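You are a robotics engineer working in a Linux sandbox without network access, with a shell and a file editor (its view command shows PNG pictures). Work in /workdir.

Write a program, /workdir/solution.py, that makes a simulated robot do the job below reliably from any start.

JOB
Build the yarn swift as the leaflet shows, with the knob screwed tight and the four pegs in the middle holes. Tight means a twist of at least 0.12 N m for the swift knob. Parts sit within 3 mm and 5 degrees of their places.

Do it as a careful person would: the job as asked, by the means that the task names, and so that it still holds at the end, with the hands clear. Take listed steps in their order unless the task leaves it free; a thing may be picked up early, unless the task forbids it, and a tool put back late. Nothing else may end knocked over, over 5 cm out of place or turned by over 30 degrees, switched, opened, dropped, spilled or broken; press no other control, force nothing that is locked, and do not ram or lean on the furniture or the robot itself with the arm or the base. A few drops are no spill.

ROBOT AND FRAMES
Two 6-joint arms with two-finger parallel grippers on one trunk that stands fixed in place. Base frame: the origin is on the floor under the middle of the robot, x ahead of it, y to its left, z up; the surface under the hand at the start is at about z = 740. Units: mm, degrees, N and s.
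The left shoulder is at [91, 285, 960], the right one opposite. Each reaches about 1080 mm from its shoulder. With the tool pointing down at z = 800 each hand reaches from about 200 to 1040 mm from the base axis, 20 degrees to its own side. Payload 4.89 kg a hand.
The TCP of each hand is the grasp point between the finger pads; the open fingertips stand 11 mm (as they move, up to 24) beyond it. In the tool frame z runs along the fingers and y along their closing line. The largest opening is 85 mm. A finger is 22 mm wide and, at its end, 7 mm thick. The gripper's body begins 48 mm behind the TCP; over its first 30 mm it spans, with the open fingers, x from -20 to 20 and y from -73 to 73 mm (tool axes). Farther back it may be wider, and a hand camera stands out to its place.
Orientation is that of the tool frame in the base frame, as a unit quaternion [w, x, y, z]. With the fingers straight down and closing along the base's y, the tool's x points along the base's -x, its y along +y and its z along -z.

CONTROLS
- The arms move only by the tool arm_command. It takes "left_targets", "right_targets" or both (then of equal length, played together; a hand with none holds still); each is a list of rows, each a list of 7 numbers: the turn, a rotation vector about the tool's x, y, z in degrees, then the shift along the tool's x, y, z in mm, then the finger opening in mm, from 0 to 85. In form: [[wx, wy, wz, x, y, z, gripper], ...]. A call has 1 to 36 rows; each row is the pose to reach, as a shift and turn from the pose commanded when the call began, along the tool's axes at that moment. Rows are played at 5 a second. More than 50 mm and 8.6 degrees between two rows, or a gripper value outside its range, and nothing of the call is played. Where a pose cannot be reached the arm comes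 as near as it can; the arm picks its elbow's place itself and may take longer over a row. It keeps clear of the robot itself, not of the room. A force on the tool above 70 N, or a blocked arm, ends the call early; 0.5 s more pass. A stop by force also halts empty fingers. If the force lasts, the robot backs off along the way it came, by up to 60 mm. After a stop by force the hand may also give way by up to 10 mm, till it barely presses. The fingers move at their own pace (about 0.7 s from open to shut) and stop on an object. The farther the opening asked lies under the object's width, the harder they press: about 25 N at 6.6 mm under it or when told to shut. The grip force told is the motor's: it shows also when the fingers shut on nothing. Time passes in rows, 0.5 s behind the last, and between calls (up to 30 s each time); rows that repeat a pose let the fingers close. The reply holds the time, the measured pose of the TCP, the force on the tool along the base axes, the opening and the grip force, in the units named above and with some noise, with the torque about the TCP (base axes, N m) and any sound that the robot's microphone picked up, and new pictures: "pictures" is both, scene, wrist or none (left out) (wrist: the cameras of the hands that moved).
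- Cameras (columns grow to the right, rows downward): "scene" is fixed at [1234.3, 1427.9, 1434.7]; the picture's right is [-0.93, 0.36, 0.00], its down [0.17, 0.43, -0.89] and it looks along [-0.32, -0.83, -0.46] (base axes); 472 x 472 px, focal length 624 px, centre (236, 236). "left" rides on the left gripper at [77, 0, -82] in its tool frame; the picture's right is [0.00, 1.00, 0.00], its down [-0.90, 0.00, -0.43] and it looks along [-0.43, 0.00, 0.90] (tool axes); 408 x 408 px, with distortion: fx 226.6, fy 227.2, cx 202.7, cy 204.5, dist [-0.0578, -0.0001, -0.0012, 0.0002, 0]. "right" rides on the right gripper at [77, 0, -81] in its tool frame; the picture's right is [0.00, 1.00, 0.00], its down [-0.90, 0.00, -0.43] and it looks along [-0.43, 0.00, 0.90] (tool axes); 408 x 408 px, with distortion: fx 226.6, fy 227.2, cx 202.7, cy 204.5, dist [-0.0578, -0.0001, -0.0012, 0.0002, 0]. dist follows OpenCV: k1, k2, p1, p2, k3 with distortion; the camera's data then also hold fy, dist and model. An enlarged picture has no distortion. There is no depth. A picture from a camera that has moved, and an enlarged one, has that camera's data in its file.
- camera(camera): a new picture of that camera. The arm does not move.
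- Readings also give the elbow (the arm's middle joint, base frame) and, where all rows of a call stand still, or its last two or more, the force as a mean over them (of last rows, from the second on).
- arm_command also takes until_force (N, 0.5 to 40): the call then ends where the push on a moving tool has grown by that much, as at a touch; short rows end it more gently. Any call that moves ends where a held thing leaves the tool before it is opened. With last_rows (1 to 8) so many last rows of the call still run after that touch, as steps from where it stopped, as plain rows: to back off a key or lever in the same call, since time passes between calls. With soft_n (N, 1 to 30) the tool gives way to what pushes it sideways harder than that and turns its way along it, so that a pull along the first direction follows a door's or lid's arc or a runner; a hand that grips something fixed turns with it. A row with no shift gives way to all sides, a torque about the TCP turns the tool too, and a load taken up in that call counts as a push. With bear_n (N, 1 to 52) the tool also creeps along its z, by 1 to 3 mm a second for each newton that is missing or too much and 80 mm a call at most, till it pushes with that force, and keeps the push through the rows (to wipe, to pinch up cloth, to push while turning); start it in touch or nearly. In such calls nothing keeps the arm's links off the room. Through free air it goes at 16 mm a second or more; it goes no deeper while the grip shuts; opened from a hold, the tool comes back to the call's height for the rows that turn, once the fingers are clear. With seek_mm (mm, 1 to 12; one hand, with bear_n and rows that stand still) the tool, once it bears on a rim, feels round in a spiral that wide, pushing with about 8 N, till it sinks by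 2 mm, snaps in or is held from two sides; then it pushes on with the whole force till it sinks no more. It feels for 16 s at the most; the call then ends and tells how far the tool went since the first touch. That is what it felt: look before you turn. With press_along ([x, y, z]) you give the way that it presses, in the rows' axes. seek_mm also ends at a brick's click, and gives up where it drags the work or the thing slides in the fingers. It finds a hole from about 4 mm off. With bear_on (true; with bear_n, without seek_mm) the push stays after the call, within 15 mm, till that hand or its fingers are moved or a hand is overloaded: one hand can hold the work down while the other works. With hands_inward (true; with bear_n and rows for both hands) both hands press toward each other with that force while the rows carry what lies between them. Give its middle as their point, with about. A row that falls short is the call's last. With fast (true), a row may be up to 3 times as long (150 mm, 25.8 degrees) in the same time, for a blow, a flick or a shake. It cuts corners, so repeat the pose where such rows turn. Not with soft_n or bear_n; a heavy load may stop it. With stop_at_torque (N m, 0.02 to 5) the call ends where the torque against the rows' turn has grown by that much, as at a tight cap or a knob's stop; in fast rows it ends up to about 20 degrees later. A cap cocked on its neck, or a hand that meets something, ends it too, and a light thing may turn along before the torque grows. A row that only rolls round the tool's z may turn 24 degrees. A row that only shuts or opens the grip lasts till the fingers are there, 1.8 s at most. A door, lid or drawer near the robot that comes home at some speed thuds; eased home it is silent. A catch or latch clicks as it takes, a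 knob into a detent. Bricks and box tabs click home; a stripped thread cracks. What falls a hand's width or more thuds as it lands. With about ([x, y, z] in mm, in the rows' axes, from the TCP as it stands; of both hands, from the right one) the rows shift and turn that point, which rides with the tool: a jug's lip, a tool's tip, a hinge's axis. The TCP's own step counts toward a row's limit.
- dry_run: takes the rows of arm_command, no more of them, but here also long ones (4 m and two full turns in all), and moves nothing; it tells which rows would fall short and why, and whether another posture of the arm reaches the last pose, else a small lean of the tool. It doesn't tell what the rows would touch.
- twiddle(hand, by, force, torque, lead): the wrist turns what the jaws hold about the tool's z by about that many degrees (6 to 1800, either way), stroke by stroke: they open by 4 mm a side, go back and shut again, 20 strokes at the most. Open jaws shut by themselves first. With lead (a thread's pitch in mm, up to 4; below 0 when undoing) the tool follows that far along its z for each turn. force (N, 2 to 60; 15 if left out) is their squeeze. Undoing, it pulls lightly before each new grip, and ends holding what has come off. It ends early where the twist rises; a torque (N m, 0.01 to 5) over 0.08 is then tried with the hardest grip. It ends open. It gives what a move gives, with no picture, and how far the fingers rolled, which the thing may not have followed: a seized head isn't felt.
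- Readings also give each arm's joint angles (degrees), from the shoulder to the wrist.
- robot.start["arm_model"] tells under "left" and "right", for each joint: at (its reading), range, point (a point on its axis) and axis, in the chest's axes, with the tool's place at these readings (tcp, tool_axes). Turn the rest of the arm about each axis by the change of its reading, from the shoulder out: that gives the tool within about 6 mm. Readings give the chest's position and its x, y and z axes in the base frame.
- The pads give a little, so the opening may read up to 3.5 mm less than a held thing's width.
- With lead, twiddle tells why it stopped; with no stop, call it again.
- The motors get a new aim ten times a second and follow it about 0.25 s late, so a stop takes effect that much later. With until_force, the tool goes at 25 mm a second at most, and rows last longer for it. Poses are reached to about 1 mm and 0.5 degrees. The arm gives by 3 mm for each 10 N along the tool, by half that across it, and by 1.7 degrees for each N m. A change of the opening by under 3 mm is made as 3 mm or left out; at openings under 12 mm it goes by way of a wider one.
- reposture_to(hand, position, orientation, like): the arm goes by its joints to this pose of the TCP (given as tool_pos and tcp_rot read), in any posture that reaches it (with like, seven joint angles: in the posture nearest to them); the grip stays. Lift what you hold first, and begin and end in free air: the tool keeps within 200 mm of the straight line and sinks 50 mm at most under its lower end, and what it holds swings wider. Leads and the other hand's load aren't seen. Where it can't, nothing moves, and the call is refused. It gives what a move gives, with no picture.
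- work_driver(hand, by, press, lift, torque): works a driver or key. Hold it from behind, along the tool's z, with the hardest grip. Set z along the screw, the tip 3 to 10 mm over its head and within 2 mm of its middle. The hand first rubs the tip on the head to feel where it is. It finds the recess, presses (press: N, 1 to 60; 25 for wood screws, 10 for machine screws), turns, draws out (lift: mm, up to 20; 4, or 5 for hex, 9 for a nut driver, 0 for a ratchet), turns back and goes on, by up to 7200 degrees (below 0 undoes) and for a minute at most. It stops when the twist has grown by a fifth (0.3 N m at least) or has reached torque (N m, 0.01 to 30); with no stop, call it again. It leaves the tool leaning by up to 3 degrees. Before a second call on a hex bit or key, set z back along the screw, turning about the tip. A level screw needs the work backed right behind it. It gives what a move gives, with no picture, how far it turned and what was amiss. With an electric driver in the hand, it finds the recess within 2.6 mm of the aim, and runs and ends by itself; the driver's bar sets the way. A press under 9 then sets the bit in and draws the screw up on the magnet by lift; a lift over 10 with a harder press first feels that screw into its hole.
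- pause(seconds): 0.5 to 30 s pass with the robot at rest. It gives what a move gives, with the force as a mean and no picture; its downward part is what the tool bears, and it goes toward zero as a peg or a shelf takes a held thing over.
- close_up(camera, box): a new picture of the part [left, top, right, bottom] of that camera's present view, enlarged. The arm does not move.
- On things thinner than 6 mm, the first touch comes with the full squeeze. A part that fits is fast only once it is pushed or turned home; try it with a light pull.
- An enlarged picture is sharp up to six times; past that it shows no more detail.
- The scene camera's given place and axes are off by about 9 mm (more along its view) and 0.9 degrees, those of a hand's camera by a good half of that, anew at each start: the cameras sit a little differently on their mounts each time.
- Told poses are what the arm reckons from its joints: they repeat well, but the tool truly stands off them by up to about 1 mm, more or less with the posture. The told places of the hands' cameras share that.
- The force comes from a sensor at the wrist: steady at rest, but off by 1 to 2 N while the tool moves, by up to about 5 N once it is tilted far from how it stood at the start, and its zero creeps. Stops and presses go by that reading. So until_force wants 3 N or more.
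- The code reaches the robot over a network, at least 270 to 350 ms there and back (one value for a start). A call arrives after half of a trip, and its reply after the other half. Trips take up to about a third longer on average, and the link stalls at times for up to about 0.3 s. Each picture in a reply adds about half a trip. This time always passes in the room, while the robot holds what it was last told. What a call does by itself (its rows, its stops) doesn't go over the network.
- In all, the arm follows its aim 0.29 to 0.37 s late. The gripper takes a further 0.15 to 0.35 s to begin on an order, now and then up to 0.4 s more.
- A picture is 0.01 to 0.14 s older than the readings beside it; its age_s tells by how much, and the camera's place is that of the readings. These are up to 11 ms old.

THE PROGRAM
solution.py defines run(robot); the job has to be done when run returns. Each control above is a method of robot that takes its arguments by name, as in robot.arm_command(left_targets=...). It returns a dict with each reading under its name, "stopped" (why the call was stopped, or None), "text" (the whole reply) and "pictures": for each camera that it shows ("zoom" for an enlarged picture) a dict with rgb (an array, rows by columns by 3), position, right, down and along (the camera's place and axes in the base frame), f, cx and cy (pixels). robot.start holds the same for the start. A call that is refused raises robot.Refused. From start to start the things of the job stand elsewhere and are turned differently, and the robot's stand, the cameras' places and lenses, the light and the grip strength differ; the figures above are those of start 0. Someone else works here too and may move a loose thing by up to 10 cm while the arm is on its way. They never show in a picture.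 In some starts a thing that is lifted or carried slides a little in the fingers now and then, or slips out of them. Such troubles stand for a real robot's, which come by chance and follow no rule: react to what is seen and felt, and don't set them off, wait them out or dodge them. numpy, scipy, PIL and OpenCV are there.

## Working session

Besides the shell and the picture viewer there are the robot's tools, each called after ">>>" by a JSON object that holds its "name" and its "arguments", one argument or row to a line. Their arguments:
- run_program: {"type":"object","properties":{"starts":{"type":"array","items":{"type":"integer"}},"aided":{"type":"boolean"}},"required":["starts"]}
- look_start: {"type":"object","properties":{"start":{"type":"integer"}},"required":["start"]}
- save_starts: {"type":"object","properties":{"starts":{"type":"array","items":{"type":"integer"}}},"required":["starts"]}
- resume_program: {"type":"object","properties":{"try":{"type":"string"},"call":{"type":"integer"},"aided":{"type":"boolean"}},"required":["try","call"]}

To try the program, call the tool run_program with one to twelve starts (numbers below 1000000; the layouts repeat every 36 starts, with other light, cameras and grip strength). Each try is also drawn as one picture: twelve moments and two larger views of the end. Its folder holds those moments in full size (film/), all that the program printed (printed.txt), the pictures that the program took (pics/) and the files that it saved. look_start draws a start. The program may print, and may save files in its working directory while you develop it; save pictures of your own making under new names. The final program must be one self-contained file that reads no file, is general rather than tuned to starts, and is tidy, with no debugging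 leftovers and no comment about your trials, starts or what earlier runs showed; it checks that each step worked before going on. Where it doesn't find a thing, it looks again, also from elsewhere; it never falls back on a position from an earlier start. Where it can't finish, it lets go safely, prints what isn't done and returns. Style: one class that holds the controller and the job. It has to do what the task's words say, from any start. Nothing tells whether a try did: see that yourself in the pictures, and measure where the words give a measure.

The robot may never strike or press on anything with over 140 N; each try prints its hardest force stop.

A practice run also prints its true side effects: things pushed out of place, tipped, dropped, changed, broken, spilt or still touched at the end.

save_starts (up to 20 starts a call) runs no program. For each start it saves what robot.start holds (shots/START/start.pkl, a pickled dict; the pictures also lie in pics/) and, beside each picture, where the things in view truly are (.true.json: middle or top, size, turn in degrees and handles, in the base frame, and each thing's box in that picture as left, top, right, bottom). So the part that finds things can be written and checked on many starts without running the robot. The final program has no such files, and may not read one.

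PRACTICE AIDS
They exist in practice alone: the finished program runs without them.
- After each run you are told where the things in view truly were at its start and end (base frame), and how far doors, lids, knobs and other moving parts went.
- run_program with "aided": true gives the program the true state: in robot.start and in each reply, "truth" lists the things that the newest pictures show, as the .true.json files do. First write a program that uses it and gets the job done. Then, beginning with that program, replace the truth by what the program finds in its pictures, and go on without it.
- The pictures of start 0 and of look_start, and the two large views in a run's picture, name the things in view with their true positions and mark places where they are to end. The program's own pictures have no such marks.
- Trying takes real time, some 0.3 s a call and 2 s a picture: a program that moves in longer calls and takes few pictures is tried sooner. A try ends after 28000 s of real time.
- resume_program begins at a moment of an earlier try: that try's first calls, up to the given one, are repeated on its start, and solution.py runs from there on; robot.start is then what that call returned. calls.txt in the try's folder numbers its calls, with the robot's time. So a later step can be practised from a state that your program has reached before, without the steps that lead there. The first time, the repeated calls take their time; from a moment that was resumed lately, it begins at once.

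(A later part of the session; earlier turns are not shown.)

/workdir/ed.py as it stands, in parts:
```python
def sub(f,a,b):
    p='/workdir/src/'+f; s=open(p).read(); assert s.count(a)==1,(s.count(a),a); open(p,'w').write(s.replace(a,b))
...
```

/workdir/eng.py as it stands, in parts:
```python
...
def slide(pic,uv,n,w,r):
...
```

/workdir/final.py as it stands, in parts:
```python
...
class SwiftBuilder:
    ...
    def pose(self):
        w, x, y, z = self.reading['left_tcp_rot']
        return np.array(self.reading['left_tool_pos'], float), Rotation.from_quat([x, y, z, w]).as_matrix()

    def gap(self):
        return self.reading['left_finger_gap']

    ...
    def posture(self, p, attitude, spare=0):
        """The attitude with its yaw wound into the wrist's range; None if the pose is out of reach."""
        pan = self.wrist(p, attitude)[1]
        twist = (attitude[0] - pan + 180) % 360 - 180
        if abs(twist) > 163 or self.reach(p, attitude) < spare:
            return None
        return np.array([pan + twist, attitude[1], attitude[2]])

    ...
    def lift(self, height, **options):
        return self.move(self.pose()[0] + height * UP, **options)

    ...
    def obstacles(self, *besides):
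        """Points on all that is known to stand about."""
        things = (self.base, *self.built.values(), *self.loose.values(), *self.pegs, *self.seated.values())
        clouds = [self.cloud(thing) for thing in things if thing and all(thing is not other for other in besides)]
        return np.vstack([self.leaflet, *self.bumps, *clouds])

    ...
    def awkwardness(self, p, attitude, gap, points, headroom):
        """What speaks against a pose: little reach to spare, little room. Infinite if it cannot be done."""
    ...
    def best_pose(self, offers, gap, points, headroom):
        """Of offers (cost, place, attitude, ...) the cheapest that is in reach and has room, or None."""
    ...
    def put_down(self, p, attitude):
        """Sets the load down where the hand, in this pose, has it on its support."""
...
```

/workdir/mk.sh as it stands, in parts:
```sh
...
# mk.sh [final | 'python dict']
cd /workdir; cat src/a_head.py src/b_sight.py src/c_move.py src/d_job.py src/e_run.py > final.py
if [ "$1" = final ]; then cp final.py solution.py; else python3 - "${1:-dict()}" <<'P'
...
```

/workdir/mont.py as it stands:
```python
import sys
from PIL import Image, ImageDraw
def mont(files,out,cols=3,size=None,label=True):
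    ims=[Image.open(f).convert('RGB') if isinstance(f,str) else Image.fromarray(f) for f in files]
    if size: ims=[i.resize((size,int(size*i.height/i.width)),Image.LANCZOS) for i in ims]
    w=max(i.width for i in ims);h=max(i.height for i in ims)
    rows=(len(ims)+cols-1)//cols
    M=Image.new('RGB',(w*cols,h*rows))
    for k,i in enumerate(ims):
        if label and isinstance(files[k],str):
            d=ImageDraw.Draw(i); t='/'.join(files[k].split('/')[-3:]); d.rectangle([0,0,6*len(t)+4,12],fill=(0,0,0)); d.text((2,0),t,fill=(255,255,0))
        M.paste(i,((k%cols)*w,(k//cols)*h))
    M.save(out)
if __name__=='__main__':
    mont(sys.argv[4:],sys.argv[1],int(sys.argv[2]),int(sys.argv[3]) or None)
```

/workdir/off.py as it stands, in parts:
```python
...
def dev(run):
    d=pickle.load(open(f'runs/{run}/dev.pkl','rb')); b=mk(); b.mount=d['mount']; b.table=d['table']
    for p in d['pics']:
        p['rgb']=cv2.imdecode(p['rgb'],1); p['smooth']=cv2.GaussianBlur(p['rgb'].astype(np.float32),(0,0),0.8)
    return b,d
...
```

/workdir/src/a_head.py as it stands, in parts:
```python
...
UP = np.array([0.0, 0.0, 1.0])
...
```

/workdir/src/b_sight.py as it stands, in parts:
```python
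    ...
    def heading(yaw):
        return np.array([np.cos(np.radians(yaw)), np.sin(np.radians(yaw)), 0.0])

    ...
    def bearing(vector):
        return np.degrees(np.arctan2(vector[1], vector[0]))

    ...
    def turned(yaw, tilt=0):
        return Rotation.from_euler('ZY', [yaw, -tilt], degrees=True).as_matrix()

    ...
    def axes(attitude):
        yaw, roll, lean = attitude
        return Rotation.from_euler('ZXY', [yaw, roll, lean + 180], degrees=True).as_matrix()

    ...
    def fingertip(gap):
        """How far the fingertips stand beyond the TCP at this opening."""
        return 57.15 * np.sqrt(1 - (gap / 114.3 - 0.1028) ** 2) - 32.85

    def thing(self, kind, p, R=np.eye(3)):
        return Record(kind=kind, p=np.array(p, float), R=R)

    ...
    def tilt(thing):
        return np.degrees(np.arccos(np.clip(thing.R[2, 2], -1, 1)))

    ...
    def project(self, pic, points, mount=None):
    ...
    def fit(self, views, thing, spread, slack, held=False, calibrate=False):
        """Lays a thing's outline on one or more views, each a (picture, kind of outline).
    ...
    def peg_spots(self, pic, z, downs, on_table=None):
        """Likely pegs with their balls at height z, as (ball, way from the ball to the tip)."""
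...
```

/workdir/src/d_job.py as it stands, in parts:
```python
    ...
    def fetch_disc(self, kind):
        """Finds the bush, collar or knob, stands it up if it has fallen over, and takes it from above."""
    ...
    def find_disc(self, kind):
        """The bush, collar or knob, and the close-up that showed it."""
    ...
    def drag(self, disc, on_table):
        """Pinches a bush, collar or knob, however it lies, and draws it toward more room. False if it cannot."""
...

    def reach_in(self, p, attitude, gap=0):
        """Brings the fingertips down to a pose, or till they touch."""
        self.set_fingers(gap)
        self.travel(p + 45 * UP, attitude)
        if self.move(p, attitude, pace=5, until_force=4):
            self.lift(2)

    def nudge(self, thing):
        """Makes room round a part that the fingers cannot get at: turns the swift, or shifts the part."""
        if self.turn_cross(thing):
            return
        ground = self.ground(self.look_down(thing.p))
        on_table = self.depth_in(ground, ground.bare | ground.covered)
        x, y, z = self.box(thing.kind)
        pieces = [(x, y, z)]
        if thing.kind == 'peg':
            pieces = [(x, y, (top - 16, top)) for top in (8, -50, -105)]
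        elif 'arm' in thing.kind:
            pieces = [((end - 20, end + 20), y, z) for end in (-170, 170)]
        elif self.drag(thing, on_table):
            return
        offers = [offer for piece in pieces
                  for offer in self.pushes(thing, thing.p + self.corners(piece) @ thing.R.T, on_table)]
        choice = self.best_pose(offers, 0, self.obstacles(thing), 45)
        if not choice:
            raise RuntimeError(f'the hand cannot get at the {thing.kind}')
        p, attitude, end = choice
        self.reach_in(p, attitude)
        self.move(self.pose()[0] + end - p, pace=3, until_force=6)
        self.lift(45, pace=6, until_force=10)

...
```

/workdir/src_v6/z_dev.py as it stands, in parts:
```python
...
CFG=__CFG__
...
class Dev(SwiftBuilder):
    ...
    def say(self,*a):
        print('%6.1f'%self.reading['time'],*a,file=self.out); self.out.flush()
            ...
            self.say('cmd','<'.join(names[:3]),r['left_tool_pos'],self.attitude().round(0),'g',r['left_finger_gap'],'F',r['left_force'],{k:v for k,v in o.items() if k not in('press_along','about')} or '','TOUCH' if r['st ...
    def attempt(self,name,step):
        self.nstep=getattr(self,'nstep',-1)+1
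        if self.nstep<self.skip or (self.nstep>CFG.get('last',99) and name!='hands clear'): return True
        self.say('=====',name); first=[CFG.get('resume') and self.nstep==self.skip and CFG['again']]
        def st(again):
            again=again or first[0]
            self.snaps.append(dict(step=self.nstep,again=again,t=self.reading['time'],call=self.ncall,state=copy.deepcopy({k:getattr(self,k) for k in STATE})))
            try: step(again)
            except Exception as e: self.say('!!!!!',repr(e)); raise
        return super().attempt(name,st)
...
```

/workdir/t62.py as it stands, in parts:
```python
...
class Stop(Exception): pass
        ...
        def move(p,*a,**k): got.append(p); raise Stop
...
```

```bash
cd /workdir; export OMP_NUM_THREADS=1 OPENBLAS_NUM_THREADS=1; cat > p9.py <<'E'
from ed import *
sub('d_job.py','''    def reach_in(self''','''    def slide(self, disc, on_table):
        """Draws a flat part toward more room with the shut fingertips on its top. False if it cannot."""
        _, width, height = self.SIZE[disc.kind]
        others, offers = self.obstacles(disc), []
        beside = others[others[:, 2] > disc.p[2] + 3, :2]
        for yaw, lean in itertools.product(range(0, 360, 10) if self.tilt(disc) < 1 else (), (20, 35, 50)):
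            p = disc.p + height * UP - self.axes((yaw, 0, lean)) @ (-11, 0, self.fingertip(0))
            way = np.outer((0, 15, 30, 50), self.heading(yaw))
            rooms = [np.linalg.norm(beside - q[:2], axis=1).min(initial=70) for q in disc.p + way]
            if min(rooms) > min(rooms[0] - 1, width / 2 + 2) and on_table(disc.p + way[-1]) > 50:
                cost = sum(self.awkwardness(q, (yaw, 0, lean), 0, others, 45) for q in p + way[1:])
                offers.append((cost + 70 - rooms[-1], p, (yaw, 0, lean), way[-1]))
        choice = self.best_pose(offers, 0, others, 45)
        if not choice:
            return False
        p, attitude, way = choice
        self.reach_in(p, attitude)
        self.move(self.pose()[0] + way, pace=3, bear_n=4, press_along=[float(x) for x in -self.pose()[1][2]])
        self.lift(45, pace=6, until_force=10)
        return True

    def reach_in(self''')
sub('d_job.py','elif self.drag(thing, on_table):','elif self.drag(thing, on_table) or self.slide(thing, on_table):')
E
python3 p9.py; ./mk.sh final; python3 t62.py "[19,5]"; grep -n "press_along" src/*.py | cut -c1-170; sed -n '/def fit_disc/,/def note_built/p' src/d_job.py
```

```text
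2159 final.py
19 bush -30 8 slide att [110.   0.  50.] from [-34.  -2.  48.] by [-20. -46.   0.] room 3.5 0.4s
19 bush -23 15 slide att [120.   0.  50.] from [-26.   4.  48.] by [-11. -49.   0.] room 10.4 0.4s
19 bush -20 22 slide att [130.   0.  50.] from [-21.  11.  48.] by [ -3. -50.   0.] room 9.5 0.4s
19 collar -32 8 slide att [140.   0.  50.] from [-31.  -3.  43.] by [  6. -50.   0.] room 12.8 0.4s
19 collar -30 25 slide att [140.   0.  50.] from [-29.  14.  43.] by [  6. -50.   0.] room 6.5 0.4s
19 collar -15 26 slide att [130.   0.  50.] from [-16.  15.  43.] by [ -3. -50.   0.] room 4.6 0.4s
19 collar 0 40 the hand cannot get at the collar
19 collar 46 38 slide att [-180.    0.   50.] from [54. 30. 43.] by [ 37. -34.   0.] room 3.4 0.4s
19 knob -14 8 slide att [120.   0.  50.] from [-17.  -3.  56.] by [-11. -49.   0.] room 13.3 0.4s
19 knob 64 24 slide att [-190.    0.   50.] from [71. 15. 56.] by [ 30. -40.   0.] room 12.0 0.4s
5 bush -30 8 slide att [110.   0.  50.] from [-34.  -2.  48.] by [-20. -46.   0.] room 4.4 0.4s
5 bush -23 15 slide att [120.   0.  50.] from [-26.   4.  48.] by [-11. -49.   0.] room 11.2 0.4s
5 bush -20 22 slide att [120.   0.  50.] from [-23.  11.  48.] by [-11. -49.   0.] room 6.5 0.4s
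5 collar -32 8 slide att [140.   0.  50.] from [-31.  -3.  43.] by [  6. -50.   0.] room 13.7 0.4s
5 collar -30 25 slide att [140.   0.  50.] from [-29.  14.  43.] by [  6. -50.   0.] room 7.4 0.4s
5 collar -15 26 slide att [120.   0.  50.] from [-18.  15.  43.] by [-11. -49.   0.] room 3.3 0.4s
5 collar 0 40 the hand cannot get at the collar
5 collar 46 38 slide att [-180.    0.   50.] from [54. 30. 43.] by [ 37. -34.   0.] room 3.4 0.4s
5 knob -14 8 slide att [120.   0.  50.] from [-17.  -3.  56.] by [-11. -49.   0.] room 12.5 0.4s
5 knob 64 24 slide att [-180.    0.   50.] from [72. 16. 56.] by [ 37. -34.   0.] room 10.9 0.4s
src/d_job.py:596:                self.command(np.zeros((8, 6)), bear_n=6, seek_mm=feel, press_along=down)
src/d_job.py:977:        self.move(self.pose()[0] + way, pace=3, bear_n=4, press_along=[float(x) for x in -self.pose()[1][2]])
src/z_dev.py:64:            self.say('cmd','<'.join(names[:3]),r['left_tool_pos'],self.attitude().round(0),'g',r['left_finger_gap'],'F',r['left_force'],{k:v for k,v in o.
    def fit_disc(self, kind, again):
        """Steps 2 and 5: the bush or the collar goes on the spindle."""
        off = np.inf
        if again and not self.held:
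            self.find_swift()
        if kind == 'bush':
            self.make_room()
        if again and not self.held:
            self.go_over_spindle(140)
            off = self.height_on_spindle(kind)
        if off > 3.5:
            if not self.held:
                self.fetch_disc(kind)
            self.line_up(self.along_arms)
            self.slide_on()
            self.loose[kind] = self.thing(kind, self.base.p)
            if self.height_on_spindle(kind) > 3.5:
                raise RuntimeError(f'the {kind} is not on its seat')
        self.note_built(kind)

    def note_built(self, kind, R=np.eye(3)):
```

```bash
cd /workdir; cat > p10.py <<'E'
from ed import *
sub('z_dev.py','''    def attempt(self,name,step):''','''    def fetch_disc(self,kind):
        plant=CFG.get('plant',{}).pop(kind,None)
        if plant is not None:
            plant=plant[int(self.rng.integers(len(plant)))]
            super().fetch_disc(kind)
            P=np.array([p.p for p in self.pegs]); home=self.taken_at[0]; m=P.mean(0)
            a,b=max(itertools.combinations(P,2),key=lambda ab:np.linalg.norm(ab[0]-ab[1]))
            yaw=self.bearing(a-b)-np.degrees(np.arctan2(45,138)); R=self.turned(yaw)
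            if (R.T@(home-m))[1]>0: yaw+=180; R=self.turned(yaw)
            at=lambda x,y: np.r_[(m+R@[x,y-37.5,0])[:2],self.table+20]
            x,y=plant; self.say('PLANT',kind,plant,at(x,y).round()); print('plant',kind,plant,file=sys.stdout)
            x0=x if kind!='collar' else min(x,10)
            p0,a0=self.taken_at; was=p0+self.axes(a0)@self.held.p
            offers=[(0,p0+(at(x0,-50)-was)*[1,1,0],(w,0,a0[2])) for w in range(0,360,10)]
            self.put_down(*self.best_pose(offers,self.gap()+14,self.obstacles(),45))
            d,_=self.find_disc(kind); way=(at(x,y)-d.p)*[1,1,0]; att=(self.bearing(-way),0,50)
            p=d.p+self.SIZE[kind][2]*UP-self.axes(att)@(-11,0,self.fingertip(0)); att=self.posture(p,att)
            if att is None: print('cannot plant',file=sys.stdout)
            else:
                self.reach_in(p,att)
                self.move(self.pose()[0]+way,pace=3,bear_n=4,press_along=[float(v) for v in -self.pose()[1][2]])
                self.lift(45,pace=6,until_force=10)
        super().fetch_disc(kind)
    def attempt(self,name,step):''')
E
python3 p10.py; ./mk.sh "dict(plant={'bush':[(-23,15),(-26,10),(-22,20)],'collar':[(-28,22),(-18,20),(-25,12)],'knob':[(-18,5),(64,20),(48,-8)]}, last=5)"
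```

```text
2159 final.py
```

>>> {"name": "run_program", "arguments": {
  "starts": [127,147,149]
}}

```text
start 127: the program ran to its end; ended at 1230 s after 582 calls; force stops 0; side effects: swift knob on the floor; picture: runs/056_start127/film.png
truly, at the start (base frame, mm): swift base middle [884.0, 261.0, 780.0], turned -105.0 degrees; nylon bush middle [597.0, 142.0, 767.0], turned -137.0 degrees; swift arm middle [1067.0, 505.0, 758.0], turned -53.0 degrees; swift arm middle [1013.0, 464.0, 758.0], turned -53.0 degrees; brass collar middle [549.0, 97.0, 764.0], turned -137.0 degrees; swift peg middle [650.0, 96.0, 810.0], turned -137.0 degrees; swift peg middle [648.0, 32.0, 810.0], turned -137.0 degrees; swift peg middle [583.0, 33.0, 810.0], turned -137.0 degrees; swift peg middle [581.0, -31.0, 810.0], turned -137.0 degrees; swift knob middle [506.0, 56.0, 771.0], turned -137.0 degrees; swift peg board middle [590.0, 60.0, 750.0], turned -137.0 degrees
truly, at the end (base frame, mm): swift base middle [884.0, 261.0, 780.0], turned -105.0 degrees; nylon bush middle [884.0, 262.0, 779.0], turned -142.0 degrees; swift arm middle [884.0, 261.0, 795.0], turned -20.0 degrees; swift arm middle [884.0, 261.0, 795.0], turned -110.0 degrees; brass collar middle [885.0, 261.0, 808.0], turned -133.0 degrees; swift peg middle [650.0, 94.0, 810.0], turned -134.0 degrees; swift peg middle [647.0, 31.0, 810.0], turned -137.0 degrees; swift peg middle [583.0, 32.0, 810.0], turned -137.0 degrees; swift peg middle [580.0, -32.0, 810.0], turned -137.0 degrees; swift peg board middle [589.0, 59.0, 750.0], turned -137.0 degrees
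plant bush (-26, 10)
plant collar (-28, 22)
collar on the spindle: the collar has left the fingers
collar on the spindle: the fingers met something beside the collar
collar on the spindle: the fingers met something beside the collar
plant knob (64, 20)
knob screwed tight: the hand cannot get at the knob
knob screwed tight: the hand cannot get at the knob
knob screwed tight: the hand cannot get at the knob
knob screwed tight: the hand cannot get at the knob
knob screwed tight: the hand cannot get at the knob
knob screwed tight: the hand cannot get at the knob
knob screwed tight: the knob is nowhere to be seen
knob screwed tight: the knob is nowhere to be seen
not done: knob screwed tight; peg 1 in a middle hole; peg 2 in a middle hole; peg 3 in a middle hole; peg 4 in a middle hole

start 147: the program ran to its end; ended at 848 s after 417 calls; force stops 0; side effects: none; picture: runs/056_start147/film.png
truly, at the start (base frame, mm): swift base middle [840.0, 234.0, 780.0], turned -113.0 degrees; nylon bush middle [623.0, 170.0, 767.0], turned -148.0 degrees; swift arm middle [1113.0, 487.0, 758.0], turned -53.0 degrees; swift arm middle [1059.0, 446.0, 758.0], turned -53.0 degrees; brass collar middle [567.0, 135.0, 764.0], turned -148.0 degrees; swift peg middle [666.0, 115.0, 810.0], turned -148.0 degrees; swift peg middle [651.0, 52.0, 810.0], turned -148.0 degrees; swift peg middle [588.0, 65.0, 810.0], turned -148.0 degrees; swift peg middle [573.0, 3.0, 810.0], turned -148.0 degrees; swift knob middle [516.0, 103.0, 771.0], turned -148.0 degrees; swift peg board middle [599.0, 90.0, 750.0], turned -148.0 degrees
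truly, at the end (base frame, mm): swift base middle [840.0, 234.0, 780.0], turned -113.0 degrees; nylon bush middle [840.0, 234.0, 779.0], turned -103.0 degrees; swift arm middle [841.0, 234.0, 795.0], turned -70.0 degrees; swift arm middle [841.0, 234.0, 795.0], turned 20.0 degrees; brass collar middle [840.0, 234.0, 808.0], turned 65.0 degrees; swift peg middle [668.0, 111.0, 810.0], turned -149.0 degrees; swift peg middle [652.0, 49.0, 810.0], turned -149.0 degrees; swift peg middle [590.0, 63.0, 810.0], turned -149.0 degrees; swift peg middle [574.0, 1.0, 810.0], turned -149.0 degrees; swift knob middle [554.0, 44.0, 774.0], turned 148.0 degrees; swift peg board middle [601.0, 88.0, 750.0], turned -149.0 degrees
plant bush (-26, 10)
bush on the spindle: the hand does not get where it should
plant collar (-18, 20)
plant knob (64, 20)
knob screwed tight: the hand cannot get at the knob
knob screwed tight: the hand cannot get at the knob
knob screwed tight: the hand cannot get at the knob
knob screwed tight: the hand cannot get at the knob
knob screwed tight: the hand cannot get at the knob
knob screwed tight: the hand cannot get at the knob
knob screwed tight: the hand cannot get at the knob
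knob screwed tight: the hand cannot get at the knob
not done: knob screwed tight; peg 1 in a middle hole; peg 2 in a middle hole; peg 3 in a middle hole; peg 4 in a middle hole

start 149: the program ran to its end; ended at 1269 s after 607 calls; force stops 1, the hardest at 102 N; side effects: none; picture: runs/056_start149/film.png
truly, at the start (base frame, mm): swift base middle [909.0, 347.0, 780.0], turned -142.0 degrees; nylon bush middle [613.0, 223.0, 767.0], turned -137.0 degrees; swift arm middle [1095.0, 545.0, 758.0], turned -43.0 degrees; swift arm middle [1049.0, 495.0, 758.0], turned -43.0 degrees; brass collar middle [565.0, 178.0, 764.0], turned -137.0 degrees; swift peg middle [666.0, 177.0, 810.0], turned -137.0 degrees; swift peg middle [663.0, 113.0, 810.0], turned -137.0 degrees; swift peg middle [599.0, 114.0, 810.0], turned -137.0 degrees; swift peg middle [596.0, 50.0, 810.0], turned -137.0 degrees; swift knob middle [521.0, 137.0, 771.0], turned -137.0 degrees; swift peg board middle [605.0, 141.0, 750.0], turned -137.0 degrees
truly, at the end (base frame, mm): swift base middle [909.0, 347.0, 780.0], turned -142.0 degrees; nylon bush middle [909.0, 347.0, 779.0], turned -150.0 degrees; swift arm middle [909.0, 346.0, 795.0], turned -25.0 degrees; swift arm middle [909.0, 346.0, 795.0], turned 65.0 degrees; brass collar middle [894.0, 355.0, 817.0], turned -31.0 degrees; swift peg middle [677.0, 169.0, 810.0], turned -129.0 degrees; swift peg middle [670.0, 105.0, 810.0], turned -141.0 degrees; swift peg middle [605.0, 111.0, 810.0], turned -141.0 degrees; swift peg middle [598.0, 47.0, 810.0], turned -141.0 degrees; swift knob middle [529.0, 139.0, 771.0], turned -141.0 degrees; swift peg board middle [614.0, 137.0, 750.0], turned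 -141.0 degrees
plant bush (-26, 10)
plant collar (-25, 12)
collar on the spindle: the fingers missed the collar
collar on the spindle: the fingers missed the collar
collar on the spindle: the arm was stopped: stopped in row 4 (left hand): the force on the tool passed its limit at 102 N (the readings are from after the stop); the commanded pose is now the measured one
collar on the spindle: the collar has left the fingers
collar on the spindle: the collar is nowhere to be seen
collar on the spindle: the collar is nowhere to be seen
collar on the spindle: the collar is nowhere to be seen
collar on the spindle: the collar is nowhere to be seen
not done: collar on the spindle; knob screwed tight; peg 1 in a middle hole; peg 2 in a middle hole; peg 3 in a middle hole; peg 4 in a middle hole
```

```bash
cd /workdir; cat ctx.sh lg.sh; W=175 ./ctx.sh 056_start149 'PLANT collar' 0 75 | grep -v "travel<"
```

```text
#!/bin/bash
# ctx.sh run pattern before after [nth]
grep -h -m${5:-1} -B$3 -A$4 "$2" runs/$1/dev.txt | sed -e 's/  */ /g' -e "s/{'until_force': \([0-9]*\)}/uf\1/" -e 's/, /,/g' -e 's/<st\b//' -e 's/<attempt//g' | cut -c1-${W:-180}
#!/bin/bash
# lg.sh run from to
awk -v a=${2:-0} -v b=${3:-99999} '$1>=a && $1<=b' runs/$1/dev.txt | sed -e 's/  */ /g' -e "s/{'until_force': \([0-9]*\)}/uf\1/" -e 's/, /,/g' | cut -c1-${W:-200}
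 401.8 PLANT collar (-25,12) [654. 169. 761.]
 408.0 cmd settle<put_down<fetch_disc [627.3,224.2,808.0] [-20. 0. -0.] g 25.2 F [0.5,-0.3,0.1] load [627.1 224.3 782.4] 
 409.7 cmd settle<put_down<fetch_disc [627.9,225.7,808.8] [-20. -0. -0.] g 25.2 F [0.3,-0.2,0.0] load [627.4 225.8 783.2] 
 412.4 cmd put_down<fetch_disc<fit_disc [628.5,225.4,787.8] [-20. -0. -0.] g 25.2 F [0.4,0.2,0.6] uf4 TOUCH load [628.1 225.5 762.2] 
 414.4 cmd set_fingers<release<put_down [628.4,225.4,787.9] [-20. -0. -0.] g 40.3 F [0.5,-0.1,0.1] 
 416.6 cmd release<put_down<fetch_disc [628.4,225.5,833.0] [-20. -0. -0.] g 40.3 F [0.0,0.0,-0.6] 
 426.0 cmd set_fingers<look_down<overviews [564.2,304.1,964.1] [129. 0. 25.] g 85.3 F [1.0,0.7,-1.0] 
 426.0 fit#255 find_disc [(57,'collar')] m0.95 n1 [627.3 225.5 759.3] d [-0.3 0.6 2.8] [0. 0. 0.]
 431.0 cmd set_fingers<reach_in<fetch_disc [564.2,304.1,964.1] [129. 0. 25.] g 0.0 F [0.9,0.3,-0.5] 
 436.9 cmd reach_in<fetch_disc<fit_disc [622.3,235.8,794.2] [115. 0. 50.] g 0.0 F [1.2,0.5,0.4] uf4 
 442.1 cmd fetch_disc<fit_disc<build [648.4,181.5,793.1] [115. 0. 50.] g 0.0 F [-0.9,3.6,5.6] {'bear_n': 4} 
 443.6 cmd fetch_disc<fit_disc<build [648.5,179.6,793.1] [115. 0. 50.] g 0.0 F [0.4,2.2,3.8] {'bear_n': 4} 
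 447.0 cmd fetch_disc<fit_disc<build [649.2,179.1,836.3] [115. 0. 50.] g 0.0 F [1.0,1.1,-0.5] uf10 
 453.9 cmd set_fingers<look_down<overviews [564.2,304.6,964.9] [129. -0. 25.] g 85.3 F [1.1,0.4,0.0] 
 453.9 fit#269 find_disc [(59,'collar')] m0.89 n1 [647.9 179.5 761.9] d [-1.1 2.3 6.4] [0. 0. 0.]
 458.5 cmd set_fingers<take_disc<fetch_disc [564.2,304.6,965.0] [129. -0. 25.] g 42.1 F [1.0,-0.1,-0.3] 
 462.4 fit#270 take_disc [(61,'collar')] m1.00 n1 [648.6 178.6 758.8] d [ 0.4 -0.4 -1.9] [0. 0. 0.]
 462.4 fit#271 take_disc [(59,'collar'),(61,'collar')] m0.89 n2 [648.5 178.6 759.1] d [-0. -0.1 0.3] [0. 0. 0.]
 462.4 fit#272 take_disc [(61,'collar')] m1.00 n1 [648.9 178.6 760.7] d [0.3 0. 0. ] [0. 0. 0.]
 465.2 cmd settle<take<take [640.2,183.4,833.4] [150. -0. 30.] g 42.1 F [1.2,1.2,-0.6] 
 466.8 cmd settle<take<take [640.1,183.4,833.4] [150. -0. 30.] g 42.1 F [1.7,1.3,-0.9] 
 470.3 cmd take<take<take_disc [639.8,183.9,788.5] [150. 0. 30.] g 42.1 F [1.7,0.9,-1.0] uf5 
 472.6 cmd set_fingers<take<take [639.5,184.2,795.0] [150. 0. 30.] g 0.0 F [-2.5,2.2,11.9] 
 474.9 cmd set_fingers<take<take [639.3,184.3,795.0] [150. 0. 30.] g 42.1 F [1.4,1.0,-1.1] 
 474.9 !!!!! RuntimeError('the fingers missed the collar')
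 480.3 cmd draw_back<build<run [639.9,184.0,864.4] [150. 0. 30.] g 42.1 F [1.8,0.7,-1.4] uf10 
 486.9 cmd set_fingers<look_down<overviews [825.2,419.3,1013.0] [139. 0. 25.] g 84.8 F [0.7,0.9,-0.6] 
 492.7 cmd set_fingers<height_on_spindle<fit_disc [906.3,346.5,880.3] [155. -0. -0.] g 60.1 F [0.3,-0.2,0.5] 
 492.7 fit#275 fit_built_arms [(63,'arm')] m1.00 n4 [908. 347.5 786.4] d [ 0.5 1. -0.4] [ 0. 0. -0.]
 492.7 fit#276 fit_built_arms [(63,'arm')] m1.00 n4 [908.3 346.8 786. ] d [ 0.5 -1. -0.7] [ 0. 0. -0.1]
 492.7 fit#277 check_spindle [(64,'spindle')] m1.00 n1 [908.2 347.6 740.7] d [0.2 0.1 0. ] [0. 0. 0.]
 492.7 fit#278 height_on_spindle [(65,'collar')] m0.19 n0 [908.1 347.6 801.1] d [-0. -0.1 -3.6] [0. 0. 0.]
 499.9 cmd set_fingers<look_down<overviews [591.0,261.1,964.8] [125. 0. 25.] g 85.3 F [1.3,0.6,-0.7] 
 499.9 fit#294 find_disc [(67,'collar')] m0.90 n1 [650.2 176.5 759.7] d [-0.7 1.2 5.2] [0. 0. 0.]
 504.6 cmd set_fingers<take_disc<fetch_disc [591.1,261.1,964.5] [125. 0. 25.] g 42.1 F [0.8,0.5,-0.3] 
 508.9 fit#295 take_disc [(69,'collar')] m1.00 n1 [650.5 176.4 758. ] d [ 0.4 -0.4 -2.7] [0. 0. 0.]
 508.9 fit#296 take_disc [(67,'collar'),(69,'collar')] m0.92 n2 [650.4 176.2 758.2] d [-0. -0.1 0.1] [0. 0. 0.]
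 508.9 fit#297 take_disc [(69,'collar')] m1.00 n1 [650.9 176.4 760.7] d [0.2 0.2 0. ] [0. 0. 0.]
 511.5 cmd settle<take<take [641.9,181.3,833.2] [150. -0. 30.] g 42.1 F [2.1,1.0,-0.2] 
 514.9 cmd take<take<take_disc [641.3,181.4,787.8] [150. 0. 30.] g 42.1 F [1.8,1.1,-0.4] uf5 
 517.1 cmd set_fingers<take<take [641.0,181.6,793.0] [150. 0. 30.] g 0.0 F [0.4,1.8,8.9] 
 519.6 cmd set_fingers<take<take [641.7,182.0,793.1] [150. 0. 30.] g 42.1 F [2.0,0.8,-1.3] 
 519.6 !!!!! RuntimeError('the fingers missed the collar')
 525.2 cmd draw_back<build<run [641.8,182.0,865.6] [150. 0. 30.] g 42.1 F [1.3,0.9,-1.7] uf10 
 532.0 cmd set_fingers<look_down<overviews [823.7,419.8,1014.5] [139. 0. 25.] g 85.3 F [1.0,1.1,-0.6] 
 537.6 cmd set_fingers<height_on_spindle<fit_disc [907.9,347.0,881.0] [156. -0. -0.] g 60.1 F [0.2,0.4,0.2] 
 537.6 fit#300 fit_built_arms [(71,'arm')] m1.00 n4 [907.9 347.5 786.6] d [ 0.3 0.6 -0.1] [0. 0. 0.]
 537.6 fit#301 fit_built_arms [(71,'arm')] m1.00 n4 [908.2 346.8 786.2] d [ 0.1 -0.9 -0.5] [ 0. 0. -0.1]
 537.6 fit#302 check_spindle [(72,'spindle')] m1.00 n1 [908. 347.7 740.7] d [0.1 0.2 0. ] [0. 0. 0.]
 537.6 fit#303 height_on_spindle [(73,'collar')] m0.21 n0 [908. 347.6 801.3] d [-0. -0.1 -3.4] [0. 0. 0.]
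 544.6 cmd set_fingers<look_down<overviews [592.0,260.2,963.5] [125. 0. 25.] g 85.3 F [1.3,0.8,-0.4] 
 544.6 fit#319 find_disc [(75,'collar')] m0.88 n1 [654.5 172.5 758.6] d [-0.3 0.9 3.3] [0. 0. 0.]
 549.0 cmd set_fingers<take_disc<fetch_disc [592.0,260.2,963.5] [125. 0. 25.] g 42.1 F [1.1,0.4,-0.4] 
 553.8 !!!!! RuntimeError('the arm was stopped: stopped in row 4 (left hand): the force on the tool passed its limit at 102 N (the readings are from after the stop); the comma
```

```bash
cd /workdir; export OMP_NUM_THREADS=1 OPENBLAS_NUM_THREADS=1; W=190 ./lg.sh 056_start149 544 640 | grep -v "fit_built\|check_spindle" | head -60; cat > t63.py <<'E'
from off import *
b,d=dev('056_start149')
for s in d['snaps']:
    if s['step']==4: print(s['t'],[p.p.round(1).tolist() for p in s['state']['pegs']],[round(b.tilt(p),1) for p in s['state']['pegs']])
ids=[p['id'] for p in d['pics'] if 400<p['t']<640 and 'look' in p['who'].split('<')[0]+'look']
ims=[]
for p in d['pics']:
    if 450<p['t']<700 and 'spindle' not in p['who']:
        im=cv2.resize(p['rgb'],(300,300),interpolation=cv2.INTER_AREA); cv2.putText(im,f"{p['id']} {p['t']} {p['who'][:22]}",(3,12),0,0.4,(255,255,0),1); ims.append(im)
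mont(ims[:20],'tmp/m.png',5)
E
python3 t63.py
```

```text
 544.6 cmd set_fingers<look_down<overviews [592.0,260.2,963.5] [125. 0. 25.] g 85.3 F [1.3,0.8,-0.4] 
 544.6 fit#319 find_disc [(75,'collar')] m0.88 n1 [654.5 172.5 758.6] d [-0.3 0.9 3.3] [0. 0. 0.]
 549.0 cmd set_fingers<take_disc<fetch_disc [592.0,260.2,963.5] [125. 0. 25.] g 42.1 F [1.1,0.4,-0.4] 
 551.9 cmd travel<take_disc<fetch_disc [656.8,182.4,923.2] [70. -0. 30.] g 42.1 F [-0.8,-1.0,1.6] 
 553.8 cmd travel<take_disc<fetch_disc [666.7,183.2,886.5] [70. -5. 30.] g 45.2 F [-3.3,-0.2,6.1] TOUCH ['stops so far: 1,the hardest at 102 N','stopped in row 4 (left hand): the force on th
 553.8 !!!!! RuntimeError('the arm was stopped: stopped in row 4 (left hand): the force on the tool passed its limit at 102 N (the readings are from after the stop); the commanded pose is no
 555.6 cmd travel<look_down<overviews [666.2,182.9,917.4] [70. -4. 30.] g 42.1 F [-0.7,-0.7,0.8] ['stops so far: 1,the hardest at 102 N']
 559.2 cmd travel<look_down<overviews [824.1,420.9,1013.0] [139. -0. 25.] g 42.1 F [0.8,0.3,-0.8] ['stops so far: 1,the hardest at 102 N']
 561.4 cmd set_fingers<look_down<overviews [824.1,420.8,1013.1] [139. -0. 25.] g 85.3 F [0.6,0.4,-0.7] ['stops so far: 1,the hardest at 102 N']
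 565.0 cmd travel<go_over_spindle<fit_disc [907.1,346.6,881.0] [156. 0. 0.] g 85.3 F [0.3,0.3,0.3] ['stops so far: 1,the hardest at 102 N']
 566.9 cmd set_fingers<height_on_spindle<fit_disc [907.1,346.7,881.1] [156. 0. 0.] g 60.1 F [0.3,0.1,0.5] ['stops so far: 1,the hardest at 102 N']
 566.9 fit#325 height_on_spindle [(79,'collar')] m0.17 n0 [908. 347.5 801.4] d [-0.1 -0.2 -3.3] [0. 0. 0.]
 571.9 cmd travel<look_down<overviews [597.1,256.2,963.9] [125. -0. 25.] g 60.1 F [0.7,0.4,-0.3] ['stops so far: 1,the hardest at 102 N']
 574.0 cmd set_fingers<look_down<overviews [597.2,256.3,963.8] [125. -0. 25.] g 85.3 F [1.3,0.2,-0.4] ['stops so far: 1,the hardest at 102 N']
 574.0 fit#340 find_disc [(81,'collar')] m0.93 n1 [655.5 172.8 760.8] d [-0.8 1.3 5.9] [0. 0. 0.]
 578.7 cmd set_fingers<take_disc<fetch_disc [597.2,256.3,963.8] [125. -0. 25.] g 41.6 F [1.4,0.4,-0.4] ['stops so far: 1,the hardest at 102 N']
 580.6 cmd travel<take_disc<fetch_disc [647.4,179.9,923.4] [140. 0. 30.] g 41.6 F [1.1,1.4,-0.5] ['stops so far: 1,the hardest at 102 N']
 582.8 cmd travel<take_disc<fetch_disc [647.2,179.6,833.7] [140. -0. 30.] g 41.6 F [1.8,0.9,-0.5] ['stops so far: 1,the hardest at 102 N']
 582.8 fit#341 take_disc [(83,'collar')] m0.99 n1 [656.4 172.6 759.7] d [ 0.9 -0.1 -1.1] [0. 0. 0.]
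 582.8 fit#342 take_disc [(81,'collar'),(83,'collar')] m0.47 n1 [656.2 172.6 758.8] d [-0.2 -0. -0.9] [0. 0. 0.]
 582.8 fit#343 take_disc [(83,'collar')] m0.94 n1 [656.5 172.6 760.7] d [0. 0. 0.] [0. 0. 0.]
 585.5 cmd settle<take<take [648.5,179.0,833.2] [140. 0. 30.] g 41.6 F [1.3,0.9,-0.7] ['stops so far: 1,the hardest at 102 N']
 587.2 cmd settle<take<take [648.5,179.0,834.1] [140. 0. 30.] g 41.6 F [1.5,0.7,-0.8] ['stops so far: 1,the hardest at 102 N']
 590.8 cmd take<take<take_disc [649.3,179.3,788.6] [140. -0. 30.] g 41.6 F [1.5,0.9,-0.1] uf5 ['stops so far: 1,the hardest at 102 N']
 592.7 cmd set_fingers<take<take [649.3,179.4,788.6] [140. -0. 30.] g 25.2 F [1.3,1.1,0.0] ['stops so far: 1,the hardest at 102 N']
 594.5 cmd take_disc<fetch_disc<fetch_disc [649.0,179.5,823.2] [140. -0. 30.] g 25.2 F [1.3,1.0,-1.7] load [656.6 173.2 795.3] ['stops so far: 1,the hardest at 102 N']
 596.5 cmd travel<line_up<fit_disc [648.5,179.5,942.9] [140. -0. 30.] g 25.2 F [1.4,0.6,-2.0] load [656.1 173.2 915. ] ['stops so far: 1,the hardest at 102 N']
 601.8 pause [879.3,361.3,865.0] 0.0 None ['stops so far: 1,the hardest at 102 N']
 604.2 pause [879.4,361.3,865.0] 0.0 None ['stops so far: 1,the hardest at 102 N']
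 604.2 cmd travel<line_up<fit_disc [879.4,361.3,865.0] [156. -0. 30.] g 0.0 F [1.3,0.8,-1.2] ['stops so far: 1,the hardest at 102 N']
 604.2 !!!!! RuntimeError('the collar has left the fingers')
 606.1 cmd set_fingers<draw_back<build [879.4,361.3,865.0] [156. -0. 30.] g 29.9 F [1.4,1.0,-1.1] ['stops so far: 1,the hardest at 102 N']
 607.9 cmd draw_back<build<run [879.6,361.2,870.7] [156. -0. 30.] g 29.9 F [1.5,1.2,-1.9] uf10 ['stops so far: 1,the hardest at 102 N']
 610.3 cmd travel<look_down<overviews [823.7,420.4,1013.8] [139. 0. 25.] g 29.9 F [1.4,0.7,-1.0] ['stops so far: 1,the hardest at 102 N']
 612.7 cmd set_fingers<look_down<overviews [823.7,420.4,1013.7] [139. 0. 25.] g 85.3 F [1.4,0.7,-0.7] ['stops so far: 1,the hardest at 102 N']
 616.3 cmd travel<go_over_spindle<fit_disc [907.1,347.5,880.5] [156. -0. -0.] g 85.3 F [0.8,-0.2,0.6] ['stops so far: 1,the hardest at 102 N']
 618.6 cmd set_fingers<height_on_spindle<fit_disc [907.1,347.7,880.7] [156. -0. -0.] g 60.3 F [0.5,-0.2,0.1] ['stops so far: 1,the hardest at 102 N']
 618.6 fit#349 height_on_spindle [(87,'collar')] m0.22 n0 [908.1 347.4 810. ] d [-0.1 0. 5.3] [0. 0. 0.]
 623.3 cmd travel<look_down<overviews [811.3,422.1,964.2] [140. 0. 25.] g 60.3 F [1.4,0.5,-1.2] ['stops so far: 1,the hardest at 102 N']
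 625.2 cmd set_fingers<look_down<overviews [811.4,422.0,964.2] [140. 0. 25.] g 85.3 F [1.5,0.8,-1.1] ['stops so far: 1,the hardest at 102 N']
 625.2 fit#360 find_disc [(89,'collar')] m0.11 n0 [909.6 343.8 756. ] d [-2.2 2.8 -2.3] [0. 0. 0.]
 625.2 fit#397 find_disc [(90,'collar')] m0.35 n0 [901.4 352.7 755.3] d [ 4.4 0.5 -2.9] [0. 0. 0.]
 630.1 cmd travel<look_down<overviews [761.5,422.4,963.7] [140. 0. 25.] g 85.3 F [1.8,0.8,-0.6] ['stops so far: 1,the hardest at 102 N']
 635.3 cmd travel<look_down<overviews [763.3,334.9,1011.6] [-23. 0. 25.] g 85.3 F [-0.7,-1.4,1.5] ['stops so far: 1,the hardest at 102 N']
 639.1 cmd travel<look_down<overviews [763.4,276.9,1044.3] [-130. -0. 25.] g 85.3 F [2.1,0.6,-1.3] ['stops so far: 1,the hardest at 102 N']
374.7 [[599.0, 114.1, 865.7], [665.1, 178.5, 865.6]] [np.float64(0.3), np.float64(0.2)]
480.3 [[600.0, 112.4, 865.9], [666.2, 177.8, 865.7], [663.0, 113.3, 866.0]] [np.float64(0.2), np.float64(0.2), np.float64(0.2)]
525.2 [[665.5, 109.4, 865.7], [601.4, 111.9, 865.7], [597.0, 47.5, 865.9], [666.2, 177.8, 865.7]] [np.float64(0.2), np.float64(0.3), np.float64(0.1), np.float64(0.2)]
553.8 [[667.9, 106.6, 865.7], [603.9, 110.8, 865.7], [597.9, 46.7, 865.8], [666.2, 177.8, 865.7]] [np.float64(0.2), np.float64(0.3), np.float64(0.3), np.float64(0.2)]
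607.9 [[668.9, 105.8, 865.7], [604.9, 110.9, 865.7], [676.5, 169.7, 865.8], [597.9, 46.0, 865.4]] [np.float64(0.2), np.float64(0.3), np.float64(0.2), np.float64(0.5)]
770.6 [[666.7, 106.1, 866.0], [673.8, 169.8, 866.1], [603.1, 111.9, 866.2], [596.2, 48.2, 866.1]] [np.float64(0.1), np.float64(0.0), np.float64(0.0), np.float64(0.1)]
910.4 [[666.8, 106.1, 866.1], [674.0, 169.9, 866.1], [603.1, 111.9, 866.2], [596.3, 48.2, 866.1]] [np.float64(0.1), np.float64(0.1), np.float64(0.1), np.float64(0.1)]
1088.8 [[666.7, 106.4, 866.0], [674.0, 170.3, 866.0], [603.0, 112.2, 866.2], [596.3, 48.6, 866.1]] [np.float64(0.2), np.float64(0.1), np.float64(0.0), np.float64(0.1)]
```

View /workdir/tmp/m.png

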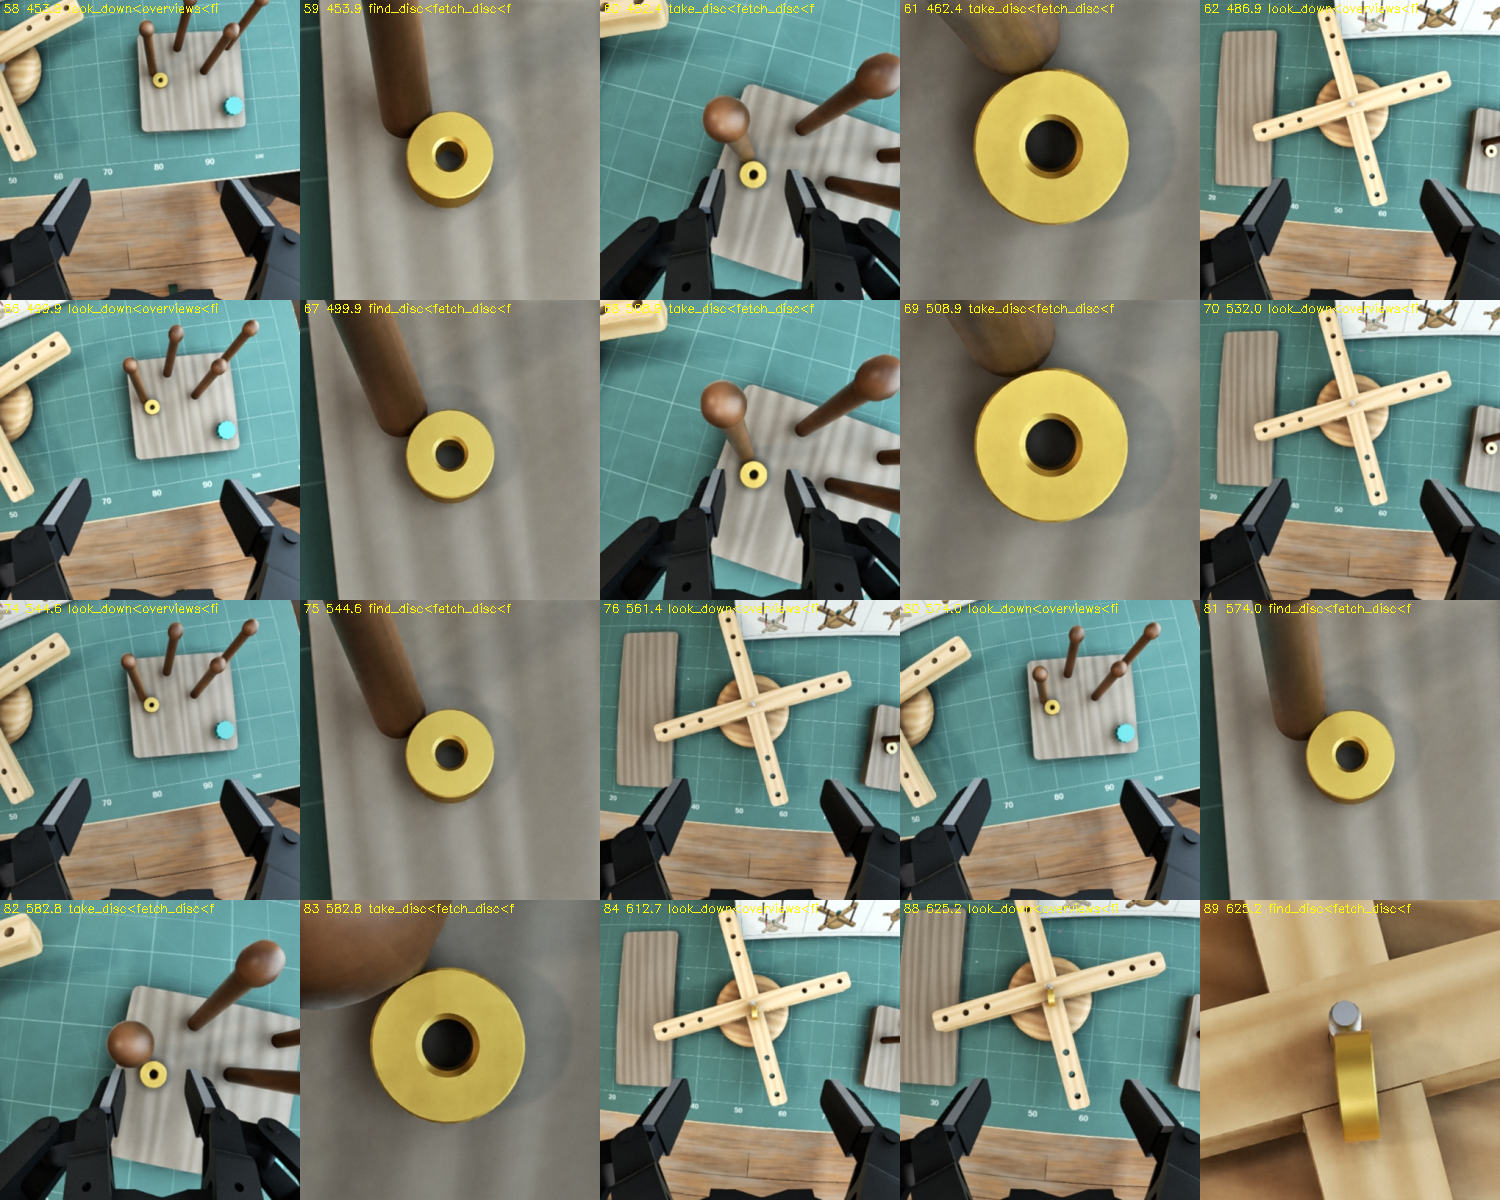

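```bash
cd /workdir; export OMP_NUM_THREADS=1 OPENBLAS_NUM_THREADS=1; sed -n '/def get_bearings/,/def reconcile/p' src/d_job.py; sed -n '/def peg_spots/,/stations +=/p' src/b_sight.py; grep -n "best_pose" src/d_job.py | cut -c1-110; cat > t64.py <<'E'
from off import *
b,d=dev('056_start149')
for i in (56,58,66,74,80):
    p=d['pics'][i]; print(i,p['who'],np.round(p['position']))
    for ball,_ in b.peg_spots(p,b.table+20+b.SHOULDER,[-UP]):
        peg=b.fit([(p,'seated peg')],b.thing('peg',ball),(6,6,1,.5,.5,0),4)
        print('   ',ball.round(),peg.p.round(1),round(peg.match,2),b.project(p,peg.p).round())
E
python3 t64.py
```

```text
    def get_bearings(self):
        """Clears the right hand away, finds the parts, and sights the camera in on the base."""
        self.park_right_hand()
        self.mount = np.zeros(6)
        survey = []
        for point in self.sweep():
            survey.append(self.look_down(point))
            self.base = self.base_on_table(survey[-1]) or self.base
            self.take_stock(survey[-1])
            if self.base and len(survey) >= 3:
                break
        if not self.base:
            raise RuntimeError('the base is nowhere to be seen')
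        self.sight_in()
        for pic in survey:
            self.take_stock(pic)
            for arm in self.spot_arms(pic, self.table + 9):
                self.loose.setdefault('lower arm', self.thing('lower arm', arm.p, arm.R))
        self.note_leaflet(self.look_down(self.base.p))

    def sight_in(self):
        """Works out how the camera sits on its mount from five views of base and spindle."""
        sightings, points = [], self.obstacles()
        pan = self.pan(self.base.p)
        for back, height, yaw, lean in ((0, 130, 150, 30), (25, 200, 80, 0), (0, 120, 0, 0),
                                        (45, 160, -70, 0), (60, 190, 20, -20)):
            offers = [(more + abs(turn), self.base.p + (height + more) * UP - (back + more) * self.heading(pan),
                       (pan + yaw + turn, 0, lean)) for more in (0, 20, 40, 60) for turn in (0, -20, 20)]
            choice = self.best_pose(offers, 85, points, 0)
            if choice:
                self.travel(*choice)
                pic = self.look()
                base = self.spot_base(pic)
                if base:
                    sightings.append((pic, self.enlarge(pic, base.p + 76 * UP, 24), base.p))
        if len(sightings) < 4:
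            raise RuntimeError('the base cannot be made out')
        base = self.reconcile(sightings)
        if base.pieces < 8 or abs(base.p[2] - self.table) > 12:
            raise RuntimeError('the views of the base do not agree')
        self.mount, self.table, self.base = base.mount, base.p[2], self.thing('base', base.p)

    def reconcile(self, sightings):
    def peg_spots(self, pic, z, downs, on_table=None):
        """Likely pegs with their balls at height z, as (ball, way from the ball to the tip)."""
        grid, _, seen = self.plan_view(pic, z + 55 * downs[0][2], 2.5)
        brown = self.dark_wood(pic) * self.unhidden(pic)
        colour = np.sqrt(pic['smooth'] + 10)
        stations = [(depth, 6.1 + depth / 68, a) for depth in (22, 38, 54, 70, 86, 100) for a in (90, 270)]
        stations += [(0, 9.5, a) for a in range(60, 301, 40)] + [(self.SHOULDER, 6, a) for a in (-30, 30)]
146:            choice = self.best_pose(offers, 85, points, 0)
206:        choice = self.best_pose(offers, 34, self.obstacles(self.base, *self.built.values()), 45)
249:        choice = self.best_pose(offers, width + 16, self.obstacles(disc), 45)
363:        return self.best_pose(offers, self.SIZE[arm.kind][1] + 14, points, 45)
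570:            choice = self.best_pose(offers, self.gap(), self.obstacles(self.base), hover + 15)
625:        choice = self.best_pose(offers, 60, self.obstacles(), 0)
763:            choice = self.best_pose(offers, 33, points, 75)
780:            choice = self.best_pose(offers, 38, self.obstacles(peg), 60)
854:        return self.best_pose(offers, gap, points, 45)
929:        choice = abs(turn) > 12 and self.best_pose(offers, 0, self.obstacles(), 45)
950:        choice = self.best_pose(offers, gap, others, 45)
972:        choice = self.best_pose(offers, 0, others, 45)
1004:        choice = self.best_pose(offers, 0, self.obstacles(thing), 45)
1071:            choice = self.best_pose(offers, 33, self.obstacles(), 45)
56 look_down<overviews<find_disc [ 586.  277. 1069.]
    [598. 115. 866.] [598.7 114.3 865.9] 0.91 [314.  45.]
    [665. 178. 866.] [666.2 177.8 865.7] 0.85 [210.  50.]
    [663. 115. 866.] [663.2 113.2 866. ] 1.0 [259.  -1.]
    [598.  28. 866.] [597.8  19.7 866.4] 0.83 [372. -22.]
58 look_down<overviews<find_disc [ 586.  277. 1070.]
    [599. 115. 866.] [600.  112.4 865.9] 0.95 [314.  43.]
    [664. 110. 866.] [664.5 110.2 866. ] 1.0 [259.  -4.]
    [672. 177. 866.] [671.6 175.7 866.2] 0.26 [206.  44.]
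    [597.  47. 866.] [596.8  48.4 866.1] 0.75 [357.  -3.]
66 look_down<overviews<find_disc [ 611.  232. 1070.]
    [602. 114. 866.] [601.4 111.9 865.7] 0.95 [297.  91.]
    [664. 112. 866.] [665.5 109.4 865.7] 0.98 [239.  46.]
    [597.  49. 866.] [597.   47.5 865.9] 0.72 [340.  39.]
    [672. 177. 866.] [671.4 173.4 866.2] 0.34 [191. 100.]
    [594.  19. 866.] [594.8  19.4 866.2] 0.55 [358.  18.]
74 look_down<overviews<find_disc [ 611.  232. 1069.]
    [605. 112. 866.] [603.9 110.8 865.7] 0.95 [296.  89.]
    [667. 107. 866.] [667.9 106.6 865.7] 1.0 [238.  43.]
    [597.  45. 866.] [597.9  46.7 865.8] 0.78 [340.  38.]
    [677. 172. 866.] [676.4 174.9 866. ] 0.3 [185.  99.]
    [595.  17. 866.] [595.7  16.2 866.3] 0.55 [359.  14.]
80 look_down<overviews<find_disc [ 616.  227. 1069.]
    [604. 111. 866.] [604.9 110.9 865.7] 0.96 [297.  94.]
    [669. 106. 866.] [668.9 105.8 865.7] 0.99 [240.  47.]
    [677. 169. 866.] [676.5 169.7 865.8] 0.81 [190. 101.]
    [597.  44. 866.] [597.9  46.  865.4] 0.73 [342.  42.]
    [594.  19. 866.] [595.2  19.6 866.2] 0.6 [360.  22.]
```

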